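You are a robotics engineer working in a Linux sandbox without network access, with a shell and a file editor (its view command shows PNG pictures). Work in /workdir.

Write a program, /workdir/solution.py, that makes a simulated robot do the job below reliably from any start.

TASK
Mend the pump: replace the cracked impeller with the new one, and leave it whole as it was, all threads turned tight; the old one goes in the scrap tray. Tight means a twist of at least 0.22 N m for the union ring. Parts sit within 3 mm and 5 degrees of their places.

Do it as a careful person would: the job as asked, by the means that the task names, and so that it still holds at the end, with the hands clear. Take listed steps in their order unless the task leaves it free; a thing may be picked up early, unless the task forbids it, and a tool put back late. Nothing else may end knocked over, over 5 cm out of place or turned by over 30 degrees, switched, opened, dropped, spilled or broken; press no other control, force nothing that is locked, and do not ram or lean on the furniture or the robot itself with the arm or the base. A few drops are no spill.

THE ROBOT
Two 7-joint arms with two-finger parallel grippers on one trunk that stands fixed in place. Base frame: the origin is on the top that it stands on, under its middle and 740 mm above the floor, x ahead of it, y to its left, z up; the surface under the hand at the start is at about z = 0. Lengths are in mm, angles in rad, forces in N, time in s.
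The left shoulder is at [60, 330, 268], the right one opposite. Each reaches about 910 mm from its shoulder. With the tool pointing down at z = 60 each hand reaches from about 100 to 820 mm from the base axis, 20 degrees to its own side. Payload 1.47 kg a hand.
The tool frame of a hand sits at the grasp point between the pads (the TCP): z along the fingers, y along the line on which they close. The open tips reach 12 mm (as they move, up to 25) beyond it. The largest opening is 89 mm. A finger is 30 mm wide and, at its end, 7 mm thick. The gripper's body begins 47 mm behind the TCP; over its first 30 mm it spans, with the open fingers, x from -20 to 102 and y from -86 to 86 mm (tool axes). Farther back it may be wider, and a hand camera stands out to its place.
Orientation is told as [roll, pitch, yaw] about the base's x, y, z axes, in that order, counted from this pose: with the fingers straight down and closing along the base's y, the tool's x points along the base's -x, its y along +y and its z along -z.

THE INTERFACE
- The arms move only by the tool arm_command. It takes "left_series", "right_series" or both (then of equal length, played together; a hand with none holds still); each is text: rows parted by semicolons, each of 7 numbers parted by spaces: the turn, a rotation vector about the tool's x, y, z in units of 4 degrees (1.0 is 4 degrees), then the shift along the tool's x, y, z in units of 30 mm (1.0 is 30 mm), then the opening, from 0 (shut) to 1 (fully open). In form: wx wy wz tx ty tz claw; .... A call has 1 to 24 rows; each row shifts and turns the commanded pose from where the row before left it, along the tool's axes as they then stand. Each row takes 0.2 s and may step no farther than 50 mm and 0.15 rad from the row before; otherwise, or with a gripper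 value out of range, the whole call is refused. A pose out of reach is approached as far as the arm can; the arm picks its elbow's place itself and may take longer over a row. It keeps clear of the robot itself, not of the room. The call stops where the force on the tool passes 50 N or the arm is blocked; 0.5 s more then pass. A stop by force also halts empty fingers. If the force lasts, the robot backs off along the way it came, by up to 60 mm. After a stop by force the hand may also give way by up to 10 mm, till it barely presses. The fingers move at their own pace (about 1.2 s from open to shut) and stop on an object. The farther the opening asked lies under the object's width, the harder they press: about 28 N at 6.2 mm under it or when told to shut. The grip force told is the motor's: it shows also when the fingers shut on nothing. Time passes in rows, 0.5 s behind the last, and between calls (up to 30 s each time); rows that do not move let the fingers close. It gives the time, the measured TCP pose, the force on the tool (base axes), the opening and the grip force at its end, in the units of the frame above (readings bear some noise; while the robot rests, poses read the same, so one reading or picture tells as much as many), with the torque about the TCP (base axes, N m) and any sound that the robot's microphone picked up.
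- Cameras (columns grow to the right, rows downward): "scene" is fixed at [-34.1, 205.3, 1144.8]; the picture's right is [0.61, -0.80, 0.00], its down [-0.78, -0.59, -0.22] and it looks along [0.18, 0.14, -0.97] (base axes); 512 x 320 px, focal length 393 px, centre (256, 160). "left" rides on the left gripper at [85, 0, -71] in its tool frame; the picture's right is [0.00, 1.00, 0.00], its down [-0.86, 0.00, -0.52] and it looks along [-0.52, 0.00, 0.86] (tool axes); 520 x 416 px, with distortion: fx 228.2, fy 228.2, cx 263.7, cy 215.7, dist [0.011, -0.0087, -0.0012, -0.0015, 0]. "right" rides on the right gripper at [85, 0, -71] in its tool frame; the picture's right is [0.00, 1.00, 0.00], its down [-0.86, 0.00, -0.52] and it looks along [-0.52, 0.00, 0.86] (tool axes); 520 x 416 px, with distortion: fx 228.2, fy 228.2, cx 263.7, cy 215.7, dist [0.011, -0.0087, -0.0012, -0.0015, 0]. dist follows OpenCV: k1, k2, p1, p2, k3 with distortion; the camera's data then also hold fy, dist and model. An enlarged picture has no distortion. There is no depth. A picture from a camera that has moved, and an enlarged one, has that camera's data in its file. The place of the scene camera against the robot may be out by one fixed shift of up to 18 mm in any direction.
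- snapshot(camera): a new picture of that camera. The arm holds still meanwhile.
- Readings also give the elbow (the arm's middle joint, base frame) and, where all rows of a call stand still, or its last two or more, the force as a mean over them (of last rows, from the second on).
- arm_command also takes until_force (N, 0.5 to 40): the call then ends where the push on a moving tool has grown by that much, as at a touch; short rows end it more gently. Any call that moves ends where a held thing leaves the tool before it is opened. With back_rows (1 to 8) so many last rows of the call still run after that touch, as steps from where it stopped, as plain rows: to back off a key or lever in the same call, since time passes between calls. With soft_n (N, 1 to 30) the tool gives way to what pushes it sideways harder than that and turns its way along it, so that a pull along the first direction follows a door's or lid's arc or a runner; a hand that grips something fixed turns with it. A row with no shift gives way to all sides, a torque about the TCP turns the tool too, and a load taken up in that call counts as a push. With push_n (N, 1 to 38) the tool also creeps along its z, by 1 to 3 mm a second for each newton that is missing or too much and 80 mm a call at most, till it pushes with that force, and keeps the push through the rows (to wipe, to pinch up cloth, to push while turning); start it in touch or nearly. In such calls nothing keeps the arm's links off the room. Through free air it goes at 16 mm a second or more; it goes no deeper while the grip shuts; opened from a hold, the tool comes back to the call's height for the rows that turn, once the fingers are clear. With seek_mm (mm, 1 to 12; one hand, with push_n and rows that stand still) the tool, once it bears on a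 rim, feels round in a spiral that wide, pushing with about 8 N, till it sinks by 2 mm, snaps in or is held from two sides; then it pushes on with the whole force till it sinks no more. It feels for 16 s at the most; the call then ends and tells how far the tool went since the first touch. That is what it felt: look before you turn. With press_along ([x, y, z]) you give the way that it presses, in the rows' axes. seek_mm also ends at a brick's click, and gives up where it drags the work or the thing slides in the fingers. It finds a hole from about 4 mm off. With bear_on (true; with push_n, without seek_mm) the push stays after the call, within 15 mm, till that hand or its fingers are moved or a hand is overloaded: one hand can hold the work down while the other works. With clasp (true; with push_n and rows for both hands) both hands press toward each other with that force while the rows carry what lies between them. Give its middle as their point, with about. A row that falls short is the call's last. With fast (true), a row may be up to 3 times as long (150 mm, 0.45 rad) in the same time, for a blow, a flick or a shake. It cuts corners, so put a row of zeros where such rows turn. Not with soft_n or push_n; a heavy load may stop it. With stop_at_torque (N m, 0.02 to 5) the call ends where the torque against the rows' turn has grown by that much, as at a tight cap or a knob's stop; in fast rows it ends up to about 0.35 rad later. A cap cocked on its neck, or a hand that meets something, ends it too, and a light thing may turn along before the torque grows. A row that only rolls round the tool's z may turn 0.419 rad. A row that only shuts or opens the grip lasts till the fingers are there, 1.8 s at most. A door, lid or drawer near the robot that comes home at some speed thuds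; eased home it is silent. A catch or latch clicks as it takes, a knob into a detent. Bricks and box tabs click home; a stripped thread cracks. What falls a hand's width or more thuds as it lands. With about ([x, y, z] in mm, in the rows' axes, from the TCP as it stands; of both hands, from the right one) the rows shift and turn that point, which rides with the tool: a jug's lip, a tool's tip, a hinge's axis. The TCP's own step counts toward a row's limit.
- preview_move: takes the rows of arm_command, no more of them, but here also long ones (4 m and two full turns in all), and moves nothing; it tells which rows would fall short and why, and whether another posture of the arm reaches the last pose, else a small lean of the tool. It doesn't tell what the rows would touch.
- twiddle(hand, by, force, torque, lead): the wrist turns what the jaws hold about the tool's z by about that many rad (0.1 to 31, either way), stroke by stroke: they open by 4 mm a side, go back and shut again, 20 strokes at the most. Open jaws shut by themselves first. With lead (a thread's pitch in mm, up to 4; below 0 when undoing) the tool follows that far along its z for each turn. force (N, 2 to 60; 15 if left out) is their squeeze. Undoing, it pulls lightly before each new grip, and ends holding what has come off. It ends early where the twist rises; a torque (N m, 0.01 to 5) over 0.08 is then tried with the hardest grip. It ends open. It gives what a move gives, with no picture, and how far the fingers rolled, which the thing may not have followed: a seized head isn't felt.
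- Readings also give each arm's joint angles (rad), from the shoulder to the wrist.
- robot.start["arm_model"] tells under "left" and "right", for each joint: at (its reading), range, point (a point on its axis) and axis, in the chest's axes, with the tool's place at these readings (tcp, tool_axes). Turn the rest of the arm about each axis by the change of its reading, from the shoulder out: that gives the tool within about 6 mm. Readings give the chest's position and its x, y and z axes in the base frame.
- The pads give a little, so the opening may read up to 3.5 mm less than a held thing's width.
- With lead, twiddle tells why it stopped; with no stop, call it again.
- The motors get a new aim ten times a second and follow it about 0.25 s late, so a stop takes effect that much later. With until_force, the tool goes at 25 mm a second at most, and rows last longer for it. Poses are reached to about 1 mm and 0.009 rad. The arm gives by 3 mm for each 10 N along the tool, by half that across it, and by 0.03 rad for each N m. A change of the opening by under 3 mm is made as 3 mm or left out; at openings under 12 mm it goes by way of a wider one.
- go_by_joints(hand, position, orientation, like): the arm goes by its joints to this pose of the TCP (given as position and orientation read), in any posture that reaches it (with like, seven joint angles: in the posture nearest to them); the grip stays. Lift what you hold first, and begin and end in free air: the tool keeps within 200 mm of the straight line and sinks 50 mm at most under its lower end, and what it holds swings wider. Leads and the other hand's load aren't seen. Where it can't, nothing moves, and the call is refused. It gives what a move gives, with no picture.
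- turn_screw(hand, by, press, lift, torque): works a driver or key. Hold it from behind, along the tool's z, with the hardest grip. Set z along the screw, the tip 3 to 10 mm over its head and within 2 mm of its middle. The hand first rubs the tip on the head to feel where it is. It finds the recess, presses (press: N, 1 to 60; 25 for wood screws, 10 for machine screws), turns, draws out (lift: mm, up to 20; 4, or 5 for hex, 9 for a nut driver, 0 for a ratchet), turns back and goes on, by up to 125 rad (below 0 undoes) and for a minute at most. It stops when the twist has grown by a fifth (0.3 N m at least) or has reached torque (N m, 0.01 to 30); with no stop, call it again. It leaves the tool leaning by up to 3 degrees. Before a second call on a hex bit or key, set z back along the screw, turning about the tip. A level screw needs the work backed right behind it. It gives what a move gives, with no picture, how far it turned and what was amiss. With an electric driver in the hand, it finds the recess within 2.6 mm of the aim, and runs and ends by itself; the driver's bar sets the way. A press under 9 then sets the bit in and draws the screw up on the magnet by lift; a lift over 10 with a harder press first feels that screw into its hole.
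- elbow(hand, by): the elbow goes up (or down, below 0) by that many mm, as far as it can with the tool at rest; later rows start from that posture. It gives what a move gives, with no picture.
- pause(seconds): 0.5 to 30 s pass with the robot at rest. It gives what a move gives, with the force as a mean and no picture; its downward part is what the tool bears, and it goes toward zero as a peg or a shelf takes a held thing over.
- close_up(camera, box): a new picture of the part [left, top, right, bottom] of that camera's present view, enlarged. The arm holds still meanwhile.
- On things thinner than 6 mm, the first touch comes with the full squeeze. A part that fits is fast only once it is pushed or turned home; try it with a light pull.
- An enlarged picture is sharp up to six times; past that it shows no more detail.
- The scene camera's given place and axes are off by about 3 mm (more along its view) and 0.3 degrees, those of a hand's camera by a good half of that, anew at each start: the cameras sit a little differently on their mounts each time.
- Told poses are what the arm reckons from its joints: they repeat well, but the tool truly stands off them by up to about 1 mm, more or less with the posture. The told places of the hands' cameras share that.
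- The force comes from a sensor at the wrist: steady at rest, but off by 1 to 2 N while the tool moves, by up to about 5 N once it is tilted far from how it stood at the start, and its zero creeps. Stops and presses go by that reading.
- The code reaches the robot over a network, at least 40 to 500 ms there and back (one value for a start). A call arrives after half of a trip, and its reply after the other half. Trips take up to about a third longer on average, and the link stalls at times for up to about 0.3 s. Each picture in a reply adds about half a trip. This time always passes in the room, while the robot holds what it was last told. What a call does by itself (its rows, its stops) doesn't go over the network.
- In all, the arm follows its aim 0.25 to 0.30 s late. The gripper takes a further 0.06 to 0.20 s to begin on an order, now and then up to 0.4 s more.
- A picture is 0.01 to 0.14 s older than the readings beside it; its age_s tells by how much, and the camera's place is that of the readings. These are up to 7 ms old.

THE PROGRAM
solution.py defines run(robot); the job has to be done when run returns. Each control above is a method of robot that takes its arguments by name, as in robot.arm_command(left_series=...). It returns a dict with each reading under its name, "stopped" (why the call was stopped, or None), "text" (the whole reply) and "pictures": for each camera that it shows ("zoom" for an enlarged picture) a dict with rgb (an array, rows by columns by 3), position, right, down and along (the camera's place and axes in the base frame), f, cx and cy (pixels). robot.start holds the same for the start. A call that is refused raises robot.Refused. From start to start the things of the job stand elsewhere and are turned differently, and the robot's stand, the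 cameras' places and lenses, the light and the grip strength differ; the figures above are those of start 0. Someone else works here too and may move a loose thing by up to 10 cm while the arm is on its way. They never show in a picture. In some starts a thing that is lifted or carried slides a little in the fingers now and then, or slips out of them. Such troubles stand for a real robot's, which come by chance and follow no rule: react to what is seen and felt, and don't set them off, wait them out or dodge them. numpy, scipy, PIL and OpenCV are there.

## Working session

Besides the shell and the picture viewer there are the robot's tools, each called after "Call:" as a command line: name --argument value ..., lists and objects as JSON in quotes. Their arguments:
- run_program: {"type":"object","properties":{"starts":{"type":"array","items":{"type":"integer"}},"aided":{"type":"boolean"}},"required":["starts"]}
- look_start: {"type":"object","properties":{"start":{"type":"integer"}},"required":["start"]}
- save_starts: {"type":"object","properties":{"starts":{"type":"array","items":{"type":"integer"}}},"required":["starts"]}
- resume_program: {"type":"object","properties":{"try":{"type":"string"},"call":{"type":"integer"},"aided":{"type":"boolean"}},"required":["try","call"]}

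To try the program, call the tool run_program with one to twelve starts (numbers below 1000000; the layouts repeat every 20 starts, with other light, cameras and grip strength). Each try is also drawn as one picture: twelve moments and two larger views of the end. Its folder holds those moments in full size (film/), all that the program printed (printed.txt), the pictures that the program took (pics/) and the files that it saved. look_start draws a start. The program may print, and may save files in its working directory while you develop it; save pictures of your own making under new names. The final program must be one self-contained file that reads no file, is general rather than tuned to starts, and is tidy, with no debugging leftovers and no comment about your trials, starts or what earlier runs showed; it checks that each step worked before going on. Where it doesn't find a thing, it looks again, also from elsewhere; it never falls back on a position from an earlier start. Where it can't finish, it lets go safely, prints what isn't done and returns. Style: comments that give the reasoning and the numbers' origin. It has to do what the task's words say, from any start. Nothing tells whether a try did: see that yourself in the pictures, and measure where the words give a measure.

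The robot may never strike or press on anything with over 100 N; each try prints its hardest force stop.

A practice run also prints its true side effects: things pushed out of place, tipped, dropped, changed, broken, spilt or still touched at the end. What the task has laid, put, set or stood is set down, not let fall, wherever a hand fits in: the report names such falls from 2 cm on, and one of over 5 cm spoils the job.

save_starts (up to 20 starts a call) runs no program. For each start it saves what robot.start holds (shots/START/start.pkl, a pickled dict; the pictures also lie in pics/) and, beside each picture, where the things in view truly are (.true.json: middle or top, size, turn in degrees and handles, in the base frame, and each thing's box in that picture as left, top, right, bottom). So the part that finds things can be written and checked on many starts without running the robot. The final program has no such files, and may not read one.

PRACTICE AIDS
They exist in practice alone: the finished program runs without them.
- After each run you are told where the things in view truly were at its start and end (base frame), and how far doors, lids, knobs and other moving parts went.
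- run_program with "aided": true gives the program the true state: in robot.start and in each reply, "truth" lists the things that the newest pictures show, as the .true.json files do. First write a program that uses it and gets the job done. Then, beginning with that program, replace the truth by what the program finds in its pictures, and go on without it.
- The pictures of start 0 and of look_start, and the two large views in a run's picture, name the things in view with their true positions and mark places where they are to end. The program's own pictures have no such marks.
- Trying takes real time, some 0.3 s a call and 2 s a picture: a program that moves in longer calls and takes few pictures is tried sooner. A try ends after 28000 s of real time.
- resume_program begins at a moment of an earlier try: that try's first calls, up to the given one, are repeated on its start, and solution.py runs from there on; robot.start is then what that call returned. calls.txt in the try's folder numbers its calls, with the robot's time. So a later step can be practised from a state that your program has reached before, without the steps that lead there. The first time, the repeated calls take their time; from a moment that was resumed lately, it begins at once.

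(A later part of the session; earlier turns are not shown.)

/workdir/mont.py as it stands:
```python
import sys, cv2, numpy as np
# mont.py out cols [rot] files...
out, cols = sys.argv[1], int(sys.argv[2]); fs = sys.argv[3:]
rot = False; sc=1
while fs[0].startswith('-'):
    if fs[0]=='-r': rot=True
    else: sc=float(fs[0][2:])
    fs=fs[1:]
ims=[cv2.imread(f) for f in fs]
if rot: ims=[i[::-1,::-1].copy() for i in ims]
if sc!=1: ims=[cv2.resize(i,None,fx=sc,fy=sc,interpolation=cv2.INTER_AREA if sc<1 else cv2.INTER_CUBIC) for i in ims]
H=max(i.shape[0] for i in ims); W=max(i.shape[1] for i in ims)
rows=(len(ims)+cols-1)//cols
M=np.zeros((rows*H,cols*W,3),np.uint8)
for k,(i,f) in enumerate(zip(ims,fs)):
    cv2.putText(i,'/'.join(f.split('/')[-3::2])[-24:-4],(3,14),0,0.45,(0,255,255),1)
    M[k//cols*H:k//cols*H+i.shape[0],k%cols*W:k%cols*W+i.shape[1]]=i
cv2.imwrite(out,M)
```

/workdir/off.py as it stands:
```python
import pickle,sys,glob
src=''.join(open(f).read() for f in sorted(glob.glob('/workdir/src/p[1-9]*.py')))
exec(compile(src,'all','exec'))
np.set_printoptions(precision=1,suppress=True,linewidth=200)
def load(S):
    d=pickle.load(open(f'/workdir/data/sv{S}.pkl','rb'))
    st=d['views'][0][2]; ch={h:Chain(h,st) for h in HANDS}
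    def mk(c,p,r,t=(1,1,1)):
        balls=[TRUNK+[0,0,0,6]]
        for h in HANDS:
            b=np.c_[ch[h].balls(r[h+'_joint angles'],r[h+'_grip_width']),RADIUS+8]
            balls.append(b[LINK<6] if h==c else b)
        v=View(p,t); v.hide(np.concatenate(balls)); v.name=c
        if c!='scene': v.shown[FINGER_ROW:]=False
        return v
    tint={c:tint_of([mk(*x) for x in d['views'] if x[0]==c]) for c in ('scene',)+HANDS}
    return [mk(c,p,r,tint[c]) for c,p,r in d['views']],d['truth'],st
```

Call:
run_program --starts '[104]' --aided true

```text
start 104: the program ran to its end; ended at 325 s after 286 calls; force stops 0; side effects: none; picture: runs/039_start104/film.png
truly, at the start (base frame, mm): new impeller middle [172.0, 267.0, 24.0], turned 60.0 degrees; pump cover middle [260.0, 300.0, 133.0], turned 90.0 degrees; union ring middle [260.0, 300.0, 111.0], turned 90.0 degrees; scrap top [545.0, -160.0, 4.0], turned 89.0 degrees
truly, at the end (base frame, mm): new impeller middle [173.0, 267.0, 24.0], turned 57.0 degrees; pump cover middle [160.0, 130.0, 27.0], turned 105.0 degrees; union ring middle [299.0, 116.0, 9.0], turned 180.0 degrees; cracked impeller middle [550.0, -159.0, 28.0], turned 11.0 degrees; scrap top [545.0, -160.0, 4.0], turned 89.0 degrees; leaflet middle [60.0, 633.0, 133.0], turned 88.0 degrees
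Stopped: the right hand finds no way to (260, 300). Not done: fit the new impeller; put the cover on; screw the union ring tight
calls 208 time 324.7
```

```bash
cd /workdir && cut -c1-330 runs/039_start104/log.txt | grep -v undo | tail -70
```

```text
199   304 make way left [ 0.78 -0.24 -0.67  1.71  0.24  1.23 -2.23] -5.91 30.47 2
199   304 refused it found no way there; nothing moved
199   304 make way left [ 0.78 -0.23 -0.59  1.69  0.22  1.07 -2.23] -5.81 30.36 2
199   304 refused it found no way there; nothing moved
199   304 make way left [ 0.79 -0.25 -0.63  1.82  0.15  1.19 -2.23] -6.41 31.03 2
199   304 refused it found no way there; nothing moved
199   304 make way left [ 0.78 -0.25 -0.84  1.92  0.08  0.9  -2.23] -5.65 30.17 2
199   304 refused it found no way there; nothing moved
200   306    > arm_command ['right hand out of reach, approached as far as the arm can: row 1 (row 1: the arm would meet the other arm; short by 17.0 mm and 0.0 rad)']
200   306 visit right [435.  85.] slack 58.00 [-0.07  0.92  1.12  1.79 -0.95  1.08  1.15] 2
200   306 make way left [ 0.78 -0.34 -0.93  1.89  0.19  1.38 -2.23] -5.83 30.38 2
200   306 refused it found no way there; nothing moved
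200   306 make way left [ 0.78 -0.23 -0.61  1.61  0.07  1.07 -2.23] -5.58 30.10 2
200   306 refused it found no way there; nothing moved
200   306 make way left [ 0.78 -0.19 -0.82  1.81  0.24  1.13 -2.23] -5.93 30.50 2
200   306 refused it found no way there; nothing moved
200   306 make way left [ 0.79 -0.16 -0.7   1.78  0.22  1.38 -2.23] -6.44 31.06 2
200   306 refused it found no way there; nothing moved
200   306 make way left [ 0.79 -0.31 -0.75  1.72  0.17  1.2  -2.23] -6.51 31.14 2
200   306 refused it found no way there; nothing moved
201   308    > arm_command ['right hand out of reach, approached as far as the arm can: row 1 (row 1: the arm would meet the other arm; short by 17.0 mm and 0.0 rad)']
201   308 visit right [435.  85.] slack 58.00 [-0.12  1.03  1.24  1.78 -1.07  1.18  0.94] 2
201   308 make way left [ 0.78 -0.26 -0.76  1.95  0.29  1.29 -2.23] -5.77 30.31 2
201   308 refused it found no way there; nothing moved
201   308 make way left [ 0.78 -0.27 -0.54  1.67  0.2   1.59 -2.23] -5.60 30.13 2
201   308 refused it found no way there; nothing moved
201   308 make way left [ 0.77 -0.34 -0.71  1.64  0.03  1.08 -2.23] -5.54 30.05 2
201   308 refused it found no way there; nothing moved
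201   308 make way left [ 0.78 -0.31 -0.54  1.76  0.08  1.12 -2.23] -6.11 30.70 2
201   308 refused it found no way there; nothing moved
201   308 make way left [ 0.78 -0.31 -0.87  1.98  0.09  1.4  -2.23] -6.11 30.69 2
201   308 refused it found no way there; nothing moved
202   309    > arm_command ['right hand out of reach, approached as far as the arm can: row 1 (row 1: the arm would meet the other arm; short by 17.0 mm and 0.0 rad)']
202   309 visit right [435.  85.] slack 58.00 [ 0.93  0.51 -0.11  1.86  0.08  0.77  2.62] 2
202   309 make way left [ 0.78 -0.22 -0.96  1.75  0.2   1.33 -2.23] -5.59 30.11 2
202   309 refused it found no way there; nothing moved
202   309 make way left [ 0.78 -0.27 -0.67  1.7   0.23  1.16 -2.23] -5.99 30.56 2
202   309 refused it found no way there; nothing moved
202   309 make way left [ 0.78 -0.21 -0.88  1.68  0.19  1.53 -2.23] -5.91 30.48 2
202   309 refused it found no way there; nothing moved
202   309 make way left [ 0.8  -0.22 -0.95  1.76  0.2   1.23 -2.23] -6.79 31.45 2
202   309 refused it found no way there; nothing moved
202   309 make way left [ 0.8  -0.36 -0.63  2.06  0.34  0.84 -2.23] -6.90 31.45 2
202   309 refused it found no way there; nothing moved
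203   311    > arm_command ['right hand out of reach, approached as far as the arm can: row 1 (row 1: the arm would meet the other arm; short by 17.0 mm and 0.0 rad)']
203   311 visit right [435.  85.] slack 58.00 [ 0.35  0.59  0.54  1.85 -0.4   0.82  0.31] 2
203   311 make way left [ 0.78 -0.22 -0.61  1.45  0.28  1.3  -2.23] -5.59 30.11 2
203   311 refused it found no way there; nothing moved
203   311 make way left [ 0.79 -0.15 -0.59  1.78  0.06  1.27 -2.23] -6.51 31.14 2
203   311 refused it found no way there; nothing moved
203   311 make way left [ 0.79 -0.36 -0.98  1.96  0.16  1.48 -2.23] -6.73 31.20 2
203   311 refused it found no way there; nothing moved
203   311 make way left [ 0.79 -0.32 -0.77  1.89  0.19  1.83 -2.23] -6.73 31.39 2
203   311 refused it found no way there; nothing moved
203   311 make way left [ 0.79 -0.25 -1.06  1.59  0.31  1.44 -2.23] -6.71 31.36 2
203   311 refused it found no way there; nothing moved
204   313    > arm_command ['right hand out of reach, approached as far as the arm can: row 1 (row 1: the arm would meet the other arm; short by 17.0 mm and 0.0 rad)']
204   313 visit right [435.  85.] slack 58.00 [ 1.03  0.52 -0.22  1.86  0.15  0.78  1.78] 3
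204   313 make way left [ 0.78 -0.24 -0.72  1.95  0.2   1.34 -2.23] -5.90 30.46 2
204   313 refused it found no way there; nothing moved
204   313 make way left [ 0.8  -0.29 -0.88  1.77  0.37  1.23 -2.23] -7.02 31.70 2
204   313 refused it found no way there; nothing moved
204   313 make way left [ 0.81 -0.35 -0.86  2.01  0.16  1.42 -2.23] -7.93 32.71 2
204   313 refused it found no way there; nothing moved
204   313 make way left [ 0.79 -0.39 -0.71  1.64  0.25  1.34 -2.23] -7.93 30.83 2
204   313 refused it found no way there; nothing moved
204   313 make way left [ 0.81 -0.27 -1.31  2.01  0.46  1.37 -2.23] -7.68 32.43 2
204   313 refused it found no way there; nothing moved
205   315    > arm_command ['right hand out of reach, approached as far as the arm can: row 1 (row 1: the arm would meet the other arm; short by 17.0 mm and 0.0 rad)']
208   325    > arm_command ['right hand out of reach, approached as far as the arm can: row 4 (row 4: the arm would meet the other arm; short by 25.0 mm and 0.0 rad)']
```

```bash
cd /workdir && tail -45 runs/039_start104/trace.txt | cut -c1-260; ls runs/039_start104/*.jpg
```

```text
160 246.8 go_ l n1 [0.0 0.0 0.0 | 0.0 0.0 0.0]  p 596.6 399.0 456.3 o -21.4 -17.4 58.9 F 1.6 -0.7 -0.5 T 0.08 0.17 0.06 w 88.8 g 0 q 0.74 -0.17 -0.78 1.69 -0.16 1.10 -2.19 
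161 248.0 go_ r n1 [0.0 0.0 0.0 | 0.0 0.0 0.0]  p 169.6 265.2 330.3 o -0.2 0.0 150.0 F 0.0 -0.3 -0.1 T 0.02 -0.01 0.02 w 33.7 g 0 q 1.19 0.51 0.31 1.08 -0.15 1.57 1.99 
162 249.6 arm r n1 [0.0 0.0 0.0 | 0.0 0.0 0.0]  p 170.1 265.4 329.6 o -0.1 0.0 150.0 F -0.5 0.1 0.1 T -0.02 -0.08 0.01 w 88.8 g 0 q 1.19 0.51 0.31 1.07 -0.15 1.57 1.99 
165 252.2 go_ l n1 [0.0 0.0 0.0 | 0.0 0.0 0.0]  p 567.1 470.5 381.6 o -15.9 -12.4 66.5 F 1.1 -0.7 -0.5 T 0.11 0.12 0.04 w 88.8 g 0 q 0.56 -0.16 -0.77 1.84 -0.13 1.07 -2.19 
166 253.5 go_ r n1 [0.0 0.0 0.0 | 0.0 0.0 0.0]  p 170.9 264.3 205.2 o -0.1 0.1 150.0 F -0.6 -0.1 -0.3 T 0.00 -0.09 0.01 w 88.8 g 0 q 1.16 0.49 0.30 1.46 -0.15 1.21 2.00 
167 254.3 arm r n1 [0.0 0.0 0.0 | 0.0 0.0 0.0]  p 170.6 264.6 205.4 o -0.1 0.0 150.0 F -0.3 0.1 0.0 T -0.04 -0.05 0.01 w 88.8 g 0 q 1.16 0.49 0.30 1.46 -0.15 1.20 2.00 
169 256.3 arm r n1 [0.0 0.0 0.0 | 0.0 0.0 0.0]  p 170.6 264.6 205.3 o -0.1 0.0 150.0 F -0.3 0.1 -0.1 T -0.04 -0.05 0.01 w 33.7 g 0 q 1.16 0.49 0.30 1.46 -0.15 1.20 2.00 
170 258.6 go_ l n1 [0.0 0.0 0.0 | 0.0 0.0 0.0]  p 527.5 340.8 377.9 o -16.3 4.7 55.8 F 0.4 0.0 0.1 T 0.01 0.05 -0.03 w 88.8 g 0 q 0.71 -0.24 -0.74 1.86 0.07 1.28 -2.20 
171 259.7 go_ r n1 [0.0 0.0 0.0 | 0.0 0.0 0.0]  p 172.2 264.0 205.0 o 0.0 0.2 135.0 F -0.4 -0.2 0.0 T 0.01 -0.08 0.01 w 33.7 g 0 q 0.99 0.53 0.53 1.45 -0.28 1.23 2.33 
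172 261.5 arm r n3 [0.0 -0.2 0.0 | -0.7 -2.1 66.0]  p 172.6 266.4 139.7 o 0.1 -0.1 135.1 F -0.5 0.2 0.2 T -0.04 -0.08 0.01 w 33.7 g 0 q 0.66 0.82 1.03 1.51 -0.73 1.23 2.58 
174 262.9 arm r n3 [0.0 0.0 0.0 | -1.3 0.8 62.0]  p 171.2 266.1 76.6 o 0.2 0.0 135.1 F -0.3 0.0 0.0 T -0.02 -0.04 0.01 w 33.7 g 0 q 0.69 0.89 0.94 1.57 -0.78 1.10 2.61 
175 263.7 arm r n1 [0.2 -0.0 0.1 | 0.4 -0.5 -0.4]  p 171.4 266.0 77.0 o 0.2 -0.1 135.1 F -0.2 0.1 0.0 T -0.04 -0.04 0.02 w 33.7 g 0 q 0.69 0.89 0.95 1.57 -0.78 1.10 2.61 
176 264.5 arm r n1 [0.2 0.1 0.1 | 0.2 -0.4 -0.0]  p 172.3 266.6 77.0 o -0.3 0.1 135.1 F -0.4 0.2 -0.1 T -0.05 -0.06 0.02 w 33.7 g 0 q 0.69 0.88 0.94 1.57 -0.78 1.10 2.62 
177 266.1 arm r n5 [0.0 0.0 0.0 | -0.0 0.1 18.0] {'until_force': 5} p 172.1 267.3 60.0 o -0.3 0.1 135.1 F -0.4 0.2 -0.2 T -0.05 -0.06 0.02 w 33.7 g 0 q 0.69 0.92 0.94 1.57 -0.82 1.08 2.63 
178 267.7 arm r n1 [0.0 0.0 0.0 | 0.0 0.0 0.0]  p 172.3 267.1 59.6 o -0.4 -0.3 135.1 F -0.6 0.3 0.2 T -0.06 -0.06 0.02 w 13.9 g 28 q 0.68 0.92 0.94 1.58 -0.82 1.07 2.63 
179 269.4 arm r n6 [0.0 0.0 0.0 | 0.1 -0.3 -62.0]  p 172.1 267.0 121.9 o -0.3 0.1 135.0 F -0.5 0.2 -0.7 T -0.06 -0.08 0.00 w 13.5 g 27 q 0.67 0.82 0.99 1.54 -0.73 1.18 2.59 
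180 272.4 go_ l n1 [0.0 0.0 0.0 | 0.0 0.0 0.0]  p 554.0 337.3 439.0 o -24.2 1.2 55.5 F 1.3 0.3 0.1 T -0.02 0.17 -0.07 w 88.8 g 0 q 0.72 -0.24 -0.74 1.74 0.11 1.25 -2.22 
181 273.4 arm r n5 [-0.0 -0.1 -0.1 | -1.1 0.9 -84.1]  p 172.7 266.9 136.0 o -0.3 0.0 135.0 F -0.4 -0.2 -0.6 T 0.01 -0.06 0.01 w 13.5 g 28 q 0.66 0.82 1.02 1.52 -0.73 1.21 2.59 
182 276.0 go_ l n1 [0.0 0.0 0.0 | 0.0 0.0 0.0]  p 524.8 244.6 446.3 o -21.6 1.2 43.7 F 0.5 0.4 -0.2 T -0.06 0.07 -0.04 w 88.8 g 0 q 0.79 -0.26 -0.61 1.74 0.09 1.32 -2.21 
183 276.8 arm r n4 [-0.1 0.0 -0.2 | -0.7 1.0 -69.2]  p 172.7 266.8 135.9 o -0.3 0.1 135.1 F -0.4 -0.1 -0.5 T -0.02 -0.06 0.02 w 13.5 g 28 q 0.66 0.82 1.02 1.52 -0.73 1.21 2.59 
184 279.5 go_ l n1 [0.0 0.0 0.0 | 0.0 0.0 0.0]  p 563.8 277.6 549.5 o -33.3 -4.9 50.2 F 1.8 -0.2 0.2 T 0.05 0.23 -0.06 w 88.8 g 0 q 0.76 -0.21 -0.65 1.50 0.14 1.28 -2.21 
185 280.3 arm r n4 [0.0 -0.0 -0.1 | -0.5 0.5 -69.4]  p 171.7 266.2 136.8 o -0.3 0.1 135.1 F -0.4 0.1 -0.8 T -0.04 -0.06 0.01 w 13.5 g 28 q 0.66 0.82 1.02 1.52 -0.73 1.21 2.59 
186 282.2 go_ l n1 [0.0 0.0 0.0 | 0.0 0.0 0.0]  p 551.7 317.9 514.1 o -36.6 1.0 53.5 F 1.7 0.1 0.3 T 0.01 0.22 -0.12 w 88.8 g 0 q 0.71 -0.33 -0.68 1.70 0.18 1.19 -2.23 
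187 283.0 arm r n4 [0.1 -0.1 0.1 | 0.7 -1.0 -68.6]  p 171.8 266.2 136.7 o -0.3 0.1 135.0 F -0.3 0.1 -0.7 T -0.04 -0.05 0.01 w 13.5 g 28 q 0.66 0.82 1.02 1.52 -0.73 1.21 2.59 
188 285.7 go_ l n1 [0.0 0.0 0.0 | 0.0 0.0 0.0]  p 486.7 233.8 412.1 o -22.4 10.2 42.2 F 0.3 0.7 0.2 T -0.07 0.04 -0.05 w 88.8 g 0 q 0.76 -0.35 -0.60 1.89 0.18 1.33 -2.23 
189 286.5 arm r n4 [0.1 -0.1 -0.1 | 0.6 -0.9 -68.8]  p 171.8 266.3 136.8 o -0.3 0.1 135.1 F -0.1 0.1 -0.7 T -0.05 -0.02 0.01 w 13.5 g 28 q 0.66 0.82 1.02 1.52 -0.73 1.21 2.59 
190 288.6 arm r n4 [-0.1 -0.1 -0.0 | -0.6 0.5 -67.7]  p 171.8 266.3 136.8 o -0.3 0.1 135.1 F -0.2 0.1 -0.6 T -0.03 -0.04 0.01 w 13.5 g 28 q 0.66 0.82 1.02 1.52 -0.73 1.21 2.59 
191 290.1 arm r n4 [-0.0 -0.1 -0.0 | -0.6 0.2 -68.6]  p 171.8 266.3 136.8 o -0.3 0.1 135.1 F -0.3 0.2 -0.7 T -0.05 -0.05 0.01 w 13.5 g 28 q 0.66 0.82 1.02 1.52 -0.73 1.21 2.59 
192 291.8 arm r n4 [-0.0 -0.1 -0.0 | -0.6 0.2 -68.6]  p 171.8 266.3 136.8 o -0.3 0.1 135.1 F -0.2 0.3 -0.5 T -0.07 -0.04 0.01 w 13.5 g 28 q 0.66 0.82 1.02 1.52 -0.73 1.21 2.59 
193 293.8 arm r n4 [-0.0 -0.1 -0.0 | -0.6 0.2 -68.6]  p 171.8 266.3 136.8 o -0.3 0.1 135.1 F -0.3 0.1 -0.7 T -0.05 -0.04 0.01 w 13.5 g 28 q 0.66 0.82 1.02 1.52 -0.73 1.21 2.59 
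194 295.9 arm r n4 [-0.0 -0.1 -0.0 | -0.6 0.2 -68.6]  p 171.8 266.3 136.8 o -0.3 0.1 135.1 F -0.2 0.2 -0.6 T -0.06 -0.03 0.01 w 13.5 g 28 q 0.66 0.82 1.02 1.52 -0.73 1.21 2.59 
195 297.4 arm l n1 [0.0 0.0 0.0 | 0.0 0.0 0.0]  p 486.7 233.7 412.1 o -22.4 10.2 42.2 F 0.3 0.6 0.3 T -0.05 0.04 -0.05 w 88.8 g 0 q 0.76 -0.35 -0.60 1.90 0.18 1.33 -2.23 
196 299.2 arm r n4 [-0.0 -0.1 -0.0 | -0.6 0.2 -68.6]  p 171.8 266.3 136.8 o -0.3 0.1 135.1 F -0.4 0.1 -0.6 T -0.04 -0.06 0.01 w 13.5 g 28 q 0.66 0.82 1.02 1.52 -0.73 1.21 2.59 
197 300.9 arm r n4 [-0.0 -0.1 -0.0 | -0.6 0.2 -68.6]  p 171.8 266.3 136.8 o -0.3 0.1 135.1 F 0.0 0.1 -0.5 T -0.05 -0.01 0.01 w 13.5 g 28 q 0.66 0.82 1.02 1.52 -0.73 1.21 2.59 
198 302.7 arm r n4 [-0.0 -0.1 -0.0 | -0.6 0.2 -68.6]  p 171.8 266.3 136.8 o -0.3 0.1 135.1 F -0.3 0.0 -0.8 T -0.02 -0.06 0.01 w 13.5 g 28 q 0.66 0.82 1.02 1.52 -0.73 1.21 2.59 
199 304.5 arm r n4 [-0.0 -0.1 -0.0 | -0.6 0.2 -68.6]  p 171.8 266.3 136.8 o -0.3 0.1 135.1 F -0.1 0.0 -0.6 T -0.02 -0.02 0.01 w 13.5 g 28 q 0.66 0.82 1.02 1.52 -0.73 1.21 2.59 
200 306.2 arm r n4 [-0.0 -0.1 -0.0 | -0.6 0.2 -68.6]  p 171.8 266.3 136.8 o -0.3 0.1 135.1 F -0.3 0.1 -0.7 T -0.04 -0.05 0.01 w 13.5 g 28 q 0.66 0.82 1.02 1.52 -0.73 1.21 2.59 
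201 307.6 arm r n4 [-0.0 -0.1 -0.0 | -0.6 0.2 -68.6]  p 171.8 266.3 136.8 o -0.3 0.1 135.1 F -0.3 0.1 -0.7 T -0.03 -0.05 0.01 w 13.5 g 28 q 0.66 0.82 1.02 1.52 -0.73 1.21 2.59 
202 309.4 arm r n4 [-0.0 -0.1 -0.0 | -0.6 0.2 -68.6]  p 171.8 266.3 136.8 o -0.3 0.1 135.1 F -0.2 0.0 -0.6 T -0.02 -0.04 0.01 w 13.5 g 28 q 0.66 0.82 1.02 1.52 -0.73 1.21 2.59 
203 311.3 arm r n4 [-0.0 -0.1 -0.0 | -0.6 0.2 -68.6]  p 171.8 266.3 136.8 o -0.3 0.1 135.1 F -0.3 0.0 -0.7 T -0.03 -0.06 0.01 w 13.5 g 27 q 0.66 0.82 1.02 1.52 -0.73 1.21 2.59 
204 313.1 arm r n4 [-0.0 -0.1 -0.0 | -0.6 0.2 -68.6]  p 171.8 266.3 136.8 o -0.3 0.1 135.1 F -0.2 0.0 -0.9 T -0.02 -0.04 0.01 w 13.5 g 28 q 0.66 0.82 1.02 1.52 -0.73 1.21 2.59 
205 315.0 arm r n4 [-0.0 -0.1 -0.0 | -0.6 0.2 -68.6]  p 171.8 266.3 136.8 o -0.3 0.1 135.1 F -0.3 0.1 -0.7 T -0.04 -0.04 0.01 w 13.5 g 28 q 0.66 0.82 1.02 1.52 -0.73 1.21 2.59 
206 319.9 arm r n24 [0.0 0.0 0.0 | -0.2 0.5 93.4] {'until_force': 4} p 172.2 267.5 61.6 o -0.3 0.0 135.1 F -0.6 0.0 0.5 T -0.04 -0.02 0.01 w 13.5 g 28 q 0.69 0.92 0.94 1.57 -0.82 1.08 2.63 STOP
207 321.0 arm r n1 [0.0 0.0 0.0 | 0.0 0.0 0.0]  p 172.2 267.5 61.6 o -0.3 0.0 135.1 F -0.3 0.1 -0.2 T -0.03 -0.04 0.01 w 28.7 g 0 q 0.69 0.92 0.94 1.57 -0.82 1.08 2.63 
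208 324.7 arm r n7 [0.0 0.0 0.0 | 0.0 -0.9 -173.4] {'until_force': 15} p 171.9 266.9 134.7 o -0.3 0.0 135.1 F -0.2 0.2 -0.1 T -0.06 -0.03 0.01 w 28.7 g 0 q 0.67 0.81 1.00 1.53 -0.71 1.20 2.58 
runs/039_start104/k01m.jpg
runs/039_start104/k02m.jpg
runs/039_start104/k03m.jpg
runs/039_start104/k04l.jpg
runs/039_start104/k05m.jpg
```

```bash
cd /workdir && cut -c1-260 runs/039_start104/log.txt | grep -v undo | head -64
```

```text
 15    16 survey [265. 300.] [ 550.   -160.      1.57] [170. 265.]
 15    16 visit right [265. 300.] slack 50.14 [ 1.08  0.79  0.27  1.21 -0.21  1.16  2.41] 2
 15    16 make way left [-0.04 -0.45 -0.52  2.12 -0.27  1.56 -2.15] 31.50 47.06 2
 19    25 measure union ring [260.59 299.19] 0.96 off (array([ 0.59, -0.81]), 0) k01m
 21    26 measure union ring [260.31 299.46] 0.96 off (array([ 0.31, -0.54]), 0) k02m
 21    26 visit right [260.31 299.46] slack 51.97 [ 1.1   0.78  0.26  1.23 -0.19  1.16  2.41] 2
 27    35 feel union ring 144.30 0.30
 82   124 bias [ 0.31 -0.08  0.  ] pump off (array([ 0.08, -0.31]), 0)
 82   124 visit right [300. 115.] slack 23.00 [ 0.75  0.47  0.33  2.1  -0.26  0.62  0.73] 2
 88   133 ground [300. 115.] 155 155 305 true (array([ 0.8 , -0.54,  1.  ]), 0)
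 91   139 set down union ring [-0.6  0.3  1.3] [-0.1  0.2  0.1]
 93   143 visit right [260.08 299.69] slack 51.84 [ 1.1   0.78  0.25  1.23 -0.19  1.16  2.41] 2
 99   154 feel cover 184.10 -0.90
107   167 pull [260.3 299.7 205.3] [-0.3  0.1 -0.4] None
107   167 visit right [160. 130.] slack 52.00 [ 1.2   0.29  0.16  2.24 -0.08  0.62  2.2 ] 2
107   167 make way left [ 0.31 -0.24 -0.52  1.87 -0.27  1.64 -2.16] 22.33 36.39 2
115   177 ground [160. 130.] 187 187 305 true (array([-0.51, -0.64, -0.9 ]), 1)
118   184 set down cover [ 0.1  0.2 -0.2] [-0.1  0.   0. ]
120   188 visit right [260.08 299.69] slack 51.84 [ 1.1   0.78  0.25  1.23 -0.19  1.16  2.41] 2
120   188 make way left [ 0.35 -0.26 -0.57  1.9  -0.25  1.57 -2.16] 19.96 36.46 2
128   200 feel cracked impeller 150.20 -0.80
136   213 pull [259.8 300.3 183.3] [-0.1  0.1 -0.5] None
136   213 visit right [ 550. -160.] slack 62.00 [ 0.5   0.4  -0.17  2.04  0.1   0.71  2.62] 2
145   225 ground [ 550. -160.] 51 51 69 true (array([-0.74, -0.21,  0.8 ]), 3)
148   232 set down cracked impeller [-0.9  0.   0.8] [-0.5 -0.1  0.2]
151   235 visit right [170. 265.] slack -3.90 [ 1.09  0.68  0.37  1.62 -0.3   0.89  2.62] 2
151   235 visit right [170. 265.] slack -3.90 [ 1.    0.71  0.48  1.62 -0.39  0.91  2.41] 2
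151   235 make way left [ 0.79 -0.39 -0.45  1.62 -0.32  1.51 -2.17] -7.63 30.41 2
154   241    > arm_command ['right hand out of reach, approached as far as the arm can: row 1 (row 1: the arm would meet the other arm; short by 17.0 mm and 0.0 rad)']
155   241 measure new impeller [172.6  266.22] 0.94 off (array([ 0.6 , -0.78]), 0) k03m
156   242    > arm_command ['right hand out of reach, approached as far as the arm can: row 1 (row 1: the arm would meet the other arm; short by 23.0 mm and 0.0 rad)']
157   243    > arm_command ['right hand out of reach, approached as far as the arm can: row 1 (row 1: the arm would meet the other arm; short by 3.0 mm and 0.0 rad)']
158   244    > arm_command ['right hand out of reach, approached as far as the arm can: row 1 (row 1: the arm would meet the other arm; short by 4.0 mm and 0.0 rad)']
158   244 pick failed it fell short
159   245 visit right [170. 265.] slack 41.46 [ 1.19  0.51  0.31  1.07 -0.15  1.58  1.99] 2
159   245 make way left [ 0.79 -0.18 -0.82  1.69 -0.18  1.1  -2.18] -6.62 30.36 2
164   250 visit right [170. 265.] slack 7.08 [ 1.19  0.49  0.26  1.46 -0.13  1.21  1.99] 2
164   250 make way left [ 0.58 -0.16 -0.79  1.83 -0.13  1.08 -2.19] 6.56 30.88 2
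168   254 locate new impeller [170. 265.  20.] [171.37 266.46   1.94] [ 0.08 -0.02  1.  ] low 0.98 ov 0.94 (array([ 1.28, -1.13]), 0) k04l
169   256 visit right [173.28 265.87] slack -2.89 [ 0.99  0.72  0.49  1.61 -0.4   0.91  2.41] 2
169   256 make way left [ 0.74 -0.25 -0.77  1.86  0.06  1.28 -2.19] -3.56 30.06 2
173   262 measure new impeller [171.82 266.2 ] 0.94 off (array([-0.18, -0.8 ]), 0) k05m
179   269 visit right [260.08 299.69] slack 50.17 [ 1.1   0.78  0.25  1.23 -0.19  1.16  2.41] 3
179   269 make way left [ 0.78 -0.25 -0.79  1.74  0.09  1.25 -2.2 ] -5.88 30.22 2
181   273    > arm_command ['right hand out of reach, approached as far as the arm can: row 2 (row 2: the arm would meet the other arm; short by 17.0 mm and 0.0 rad)']
181   273 visit right [260.08 299.69] slack 46.17 [ 1.02  0.8   0.39  1.22 -0.3   1.17  2.2 ] 3
181   273 make way left [ 0.77 -0.25 -0.6   1.73  0.1   1.32 -2.22] -5.43 30.28 2
183   277    > arm_command ['right hand out of reach, approached as far as the arm can: row 1 (row 1: the arm would meet the other arm; short by 17.0 mm and 0.0 rad)']
183   277 visit right [260.08 299.69] slack 39.76 [ 1.19  0.77  0.12  1.23 -0.09  1.15  2.62] 3
183   277 make way left [ 0.77 -0.21 -0.66  1.51  0.13  1.28 -2.21] -5.00 30.10 2
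185   280    > arm_command ['right hand out of reach, approached as far as the arm can: row 1 (row 1: the arm would meet the other arm; short by 16.0 mm and 0.0 rad)']
185   280 visit right [260.08 299.69] slack 37.04 [ 0.94  0.83  0.53  1.22 -0.41  1.2   1.99] 3
185   280 make way left [ 0.76 -0.21 -0.71  1.48  0.06  1.12 -2.21] -4.30 30.07 2
185   280 refused it found no way there; nothing moved
185   280 make way left [ 0.75 -0.22 -0.51  1.36  0.13  1.24 -2.21] -4.28 30.05 2
185   280 refused it found no way there; nothing moved
185   280 make way left [ 0.76 -0.35 -0.71  1.7   0.16  1.18 -2.21] -4.39 30.05 2
187   283    > arm_command ['right hand out of reach, approached as far as the arm can: row 1 (row 1: the arm would meet the other arm; short by 17.0 mm and 0.0 rad)']
187   283 visit right [260.08 299.69] slack 33.38 [ 0.86  0.87  0.66  1.21 -0.52  1.23  2.83] 3
187   283 make way left [ 0.76 -0.32 -0.71  1.8   0.23  1.18 -2.23] -4.42 30.19 2
187   283 refused it found no way there; nothing moved
187   283 make way left [ 0.76 -0.34 -0.59  1.9   0.19  1.33 -2.23] -4.39 30.16 2
189   286    > arm_command ['right hand out of reach, approached as far as the arm can: row 1 (row 1: the arm would meet the other arm; short by 17.0 mm and 0.0 rad)']
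189   286 visit right [260.08 299.69] slack 39.91 [ 1.53  0.81 -0.42  1.22  0.33  1.18  2.41] 3
```

```bash
cd /workdir && python mont.py /tmp/m.jpg 3 runs/039_start104/k0[2-5]*.jpg runs/038_start104/pics/{204,209,222,227,264}_zoom.png
```

```text
(no output)
```

View /tmp/m.jpg

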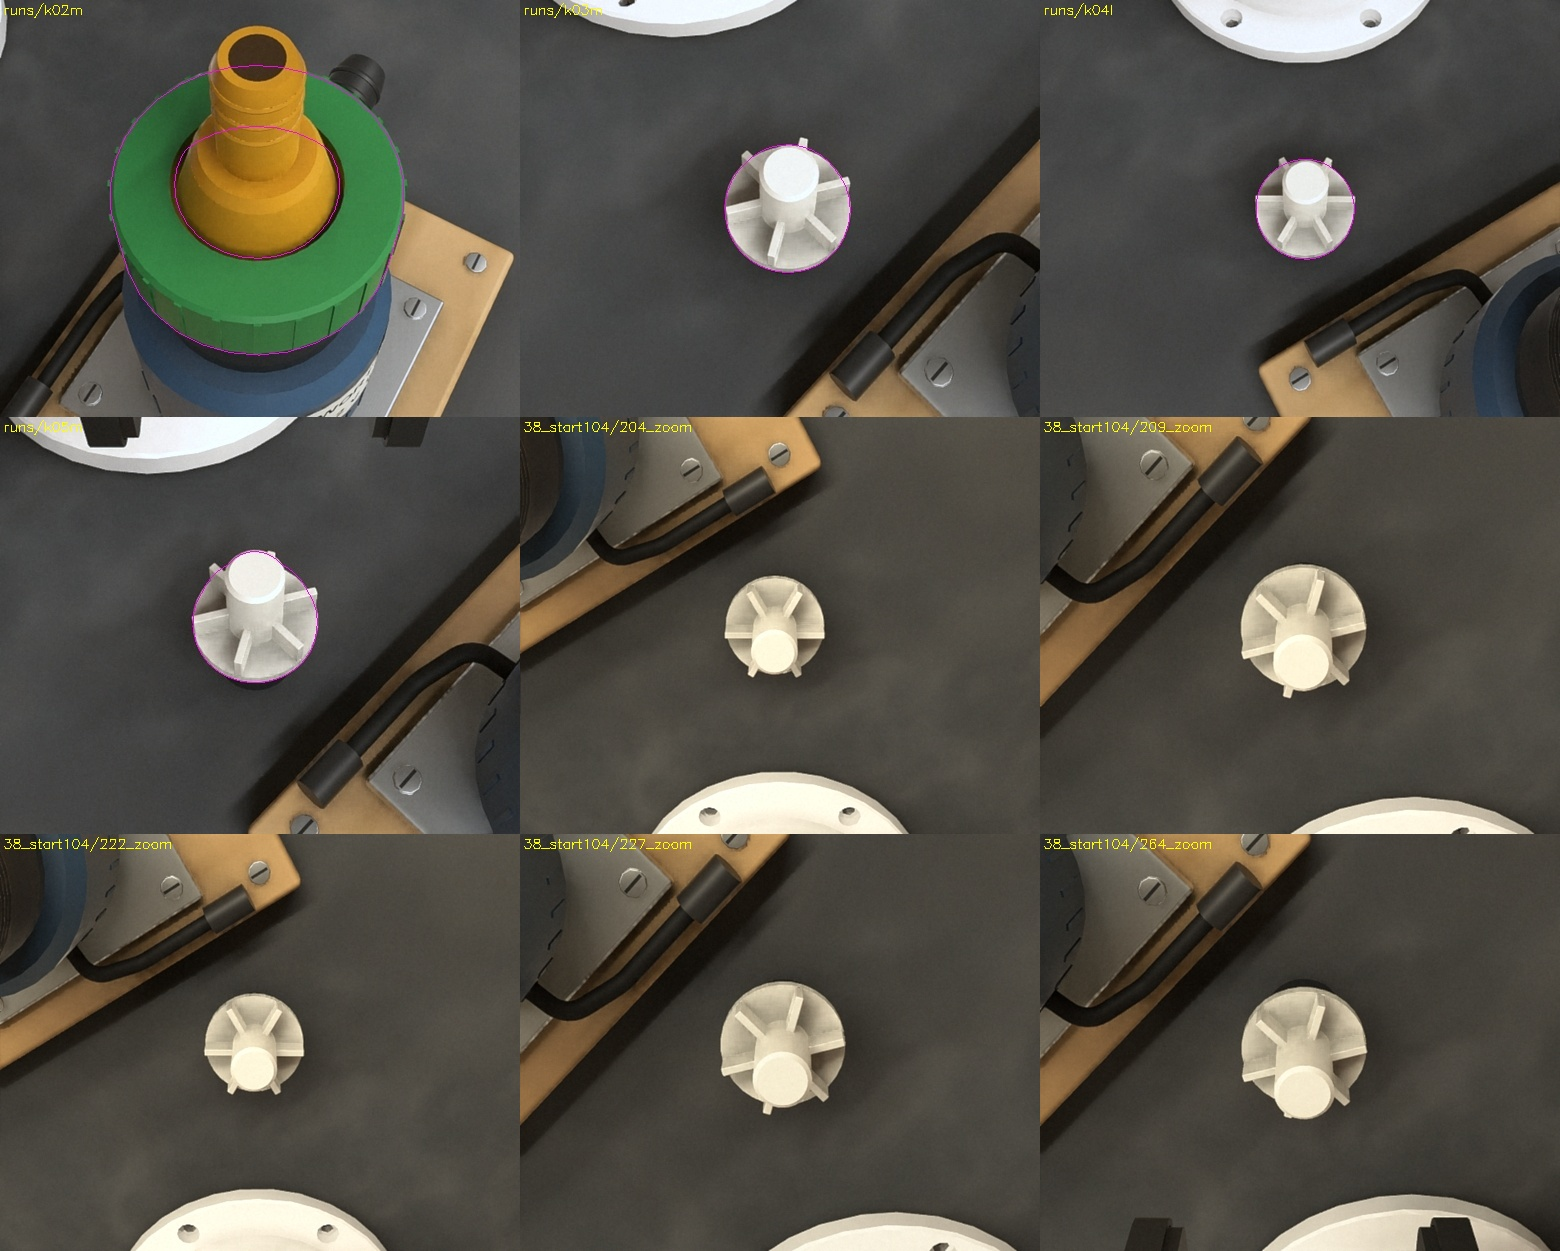

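```bash
cd /workdir && cat t_grip.py t_plan.py; ls runs/039_start104/*.gz; grep -l "meet the other" runs/0[2-3]*/log.txt | head -20
```

```text
import sys,glob,gzip,time
exec(open('/workdir/solution.py').read())
def note(*a): pass
class R: Refused=Exception
def setup(cp,name,centre,axis,others={}):
    m=restore(R,cp); a=m.arms; a.held=dict.fromkeys(HANDS); part=getattr(m,name); axis=unit(np.array(axis,float))
    for k,v in others.items(): getattr(m,k).place=None if v is None else np.array(v,float)
    foot=np.array(centre,float)-axis*part.height/2; foot[2]-=part.lowest(foot,axis); part.place=np.array(centre[:2],float); part.standing=False
    return m,a,part,foot,axis
NAMES_='bench room trunk column self lim str a b c d e f g h i j'.split()
if __name__=='__main__':
  for args in (('runs/037_start53/cp_held_cov*','cover',(64,44,15),(0.88,-0.25,-0.41),dict(new=(309,-100))),('runs/037_start46/cp_held_cra_206*','new',(65,29,16),(0.72,0.64,0.24),{})):
    m,a,part,foot,axis=setup(*args); t=time.time(); g=list(m.grips(part,foot,axis)); print(len(g),round(time.time()-t,1))
    for x in sorted(g,key=lambda x:-x[0])[:5]: print('  ',round(x[0],2),x[1],x[2],x[3][:,2],x[4],np.degrees(x[5][:2]))
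    if g: continue
    heading=math.atan2(axis[1],axis[0]); out=[]
    for handle,side,lean,roll in itertools.product(part.handles,(-1,1),range(-75,76,15),(0,-20,20,-35,35,-50,50)):
        axes=Rotation.from_rotvec(np.radians(roll)*axis).as_matrix()@down(heading+np.pi*(side<0),side*np.radians(lean))
        place,hold=part.hold(foot,axis,handle,axes,0)
        if hold>0.2:
            for h in HANDS:
                q=a.chain[h].postures(place,axes,120)
                if len(q):
                    G=a.gaps(h,q,handle[2]+20,part.place); i=G.min(1).argmax(); out.append((round(G[i].min()),h,handle[2],side,lean,roll,round(hold,2),[(NAMES_[j],round(G[i,j])) for j in np.argsort(G[i])[:3]]))
    for o in sorted(out,reverse=True)[:10]: print('  ',*o)
from off import *
import time
def note(*a): pass
def watch(*a): pass
np.set_printoptions(precision=2)
class Fake:
    def __init__(s,st): s.start=st
def setup(S):
    V,T,st=load(S); M=Mender(Fake(st)); A=M.arms; A.room=R=Room(V)
    M.pump=R.pumps()[0]; M.tray=R.tray(V)
    R.map_obstacles(M.pump,[(M.pump,88),(M.tray,88),((60,330),70),((60,-330),70),((0,0),60)])
    M.new.place=R.sightings(M.new,V,M.taken(M.new))[0]
    return M,A,R,T
if __name__=='__main__':
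  for S in map(int,sys.argv[1:]):
    M,A,R,T=setup(S)
    out=[]; t0=time.time()
    for h in HANDS:
        out.append(f'| {h} now {A.slack(h,A.joints(h),89):.0f}')
        for n,xy,low,op,roll,tch in (('pump',M.pump,126,73,np.pi/2,M.pump),('imp',M.new.place,59,34,0,M.new.place),('tray',M.tray_spot(h),63,34,0,M.tray)):
            o=A.options(h,xy,low,op,roll,None,tch) if xy is not None else []
            out.append(f'{n} {o[0][0]:.0f}' if o else f'{n} --')
            if o and o[0][0]<12: out[-1]+='('+'bench room trunk column self lim str a b c d e f g h'.split()[A.gaps(h,o[0][1],op,tch).min(0).argmin()]+')'
    M.choose_hand()
    print(S,M.hand,*out,round(np.degrees(M.tray[2])),T['scrap'].get('turn'),round(time.time()-t0,1))
runs/039_start104/cp_held_cov_107.gz
runs/039_start104/cp_held_cra_136.gz
runs/039_start104/cp_held_new_179.gz
runs/039_start104/cp_held_uni_82.gz
runs/039_start104/views_164.gz
runs/026_start8/log.txt
runs/027_start28/log.txt
runs/037_start42/log.txt
runs/039_start104/log.txt
```

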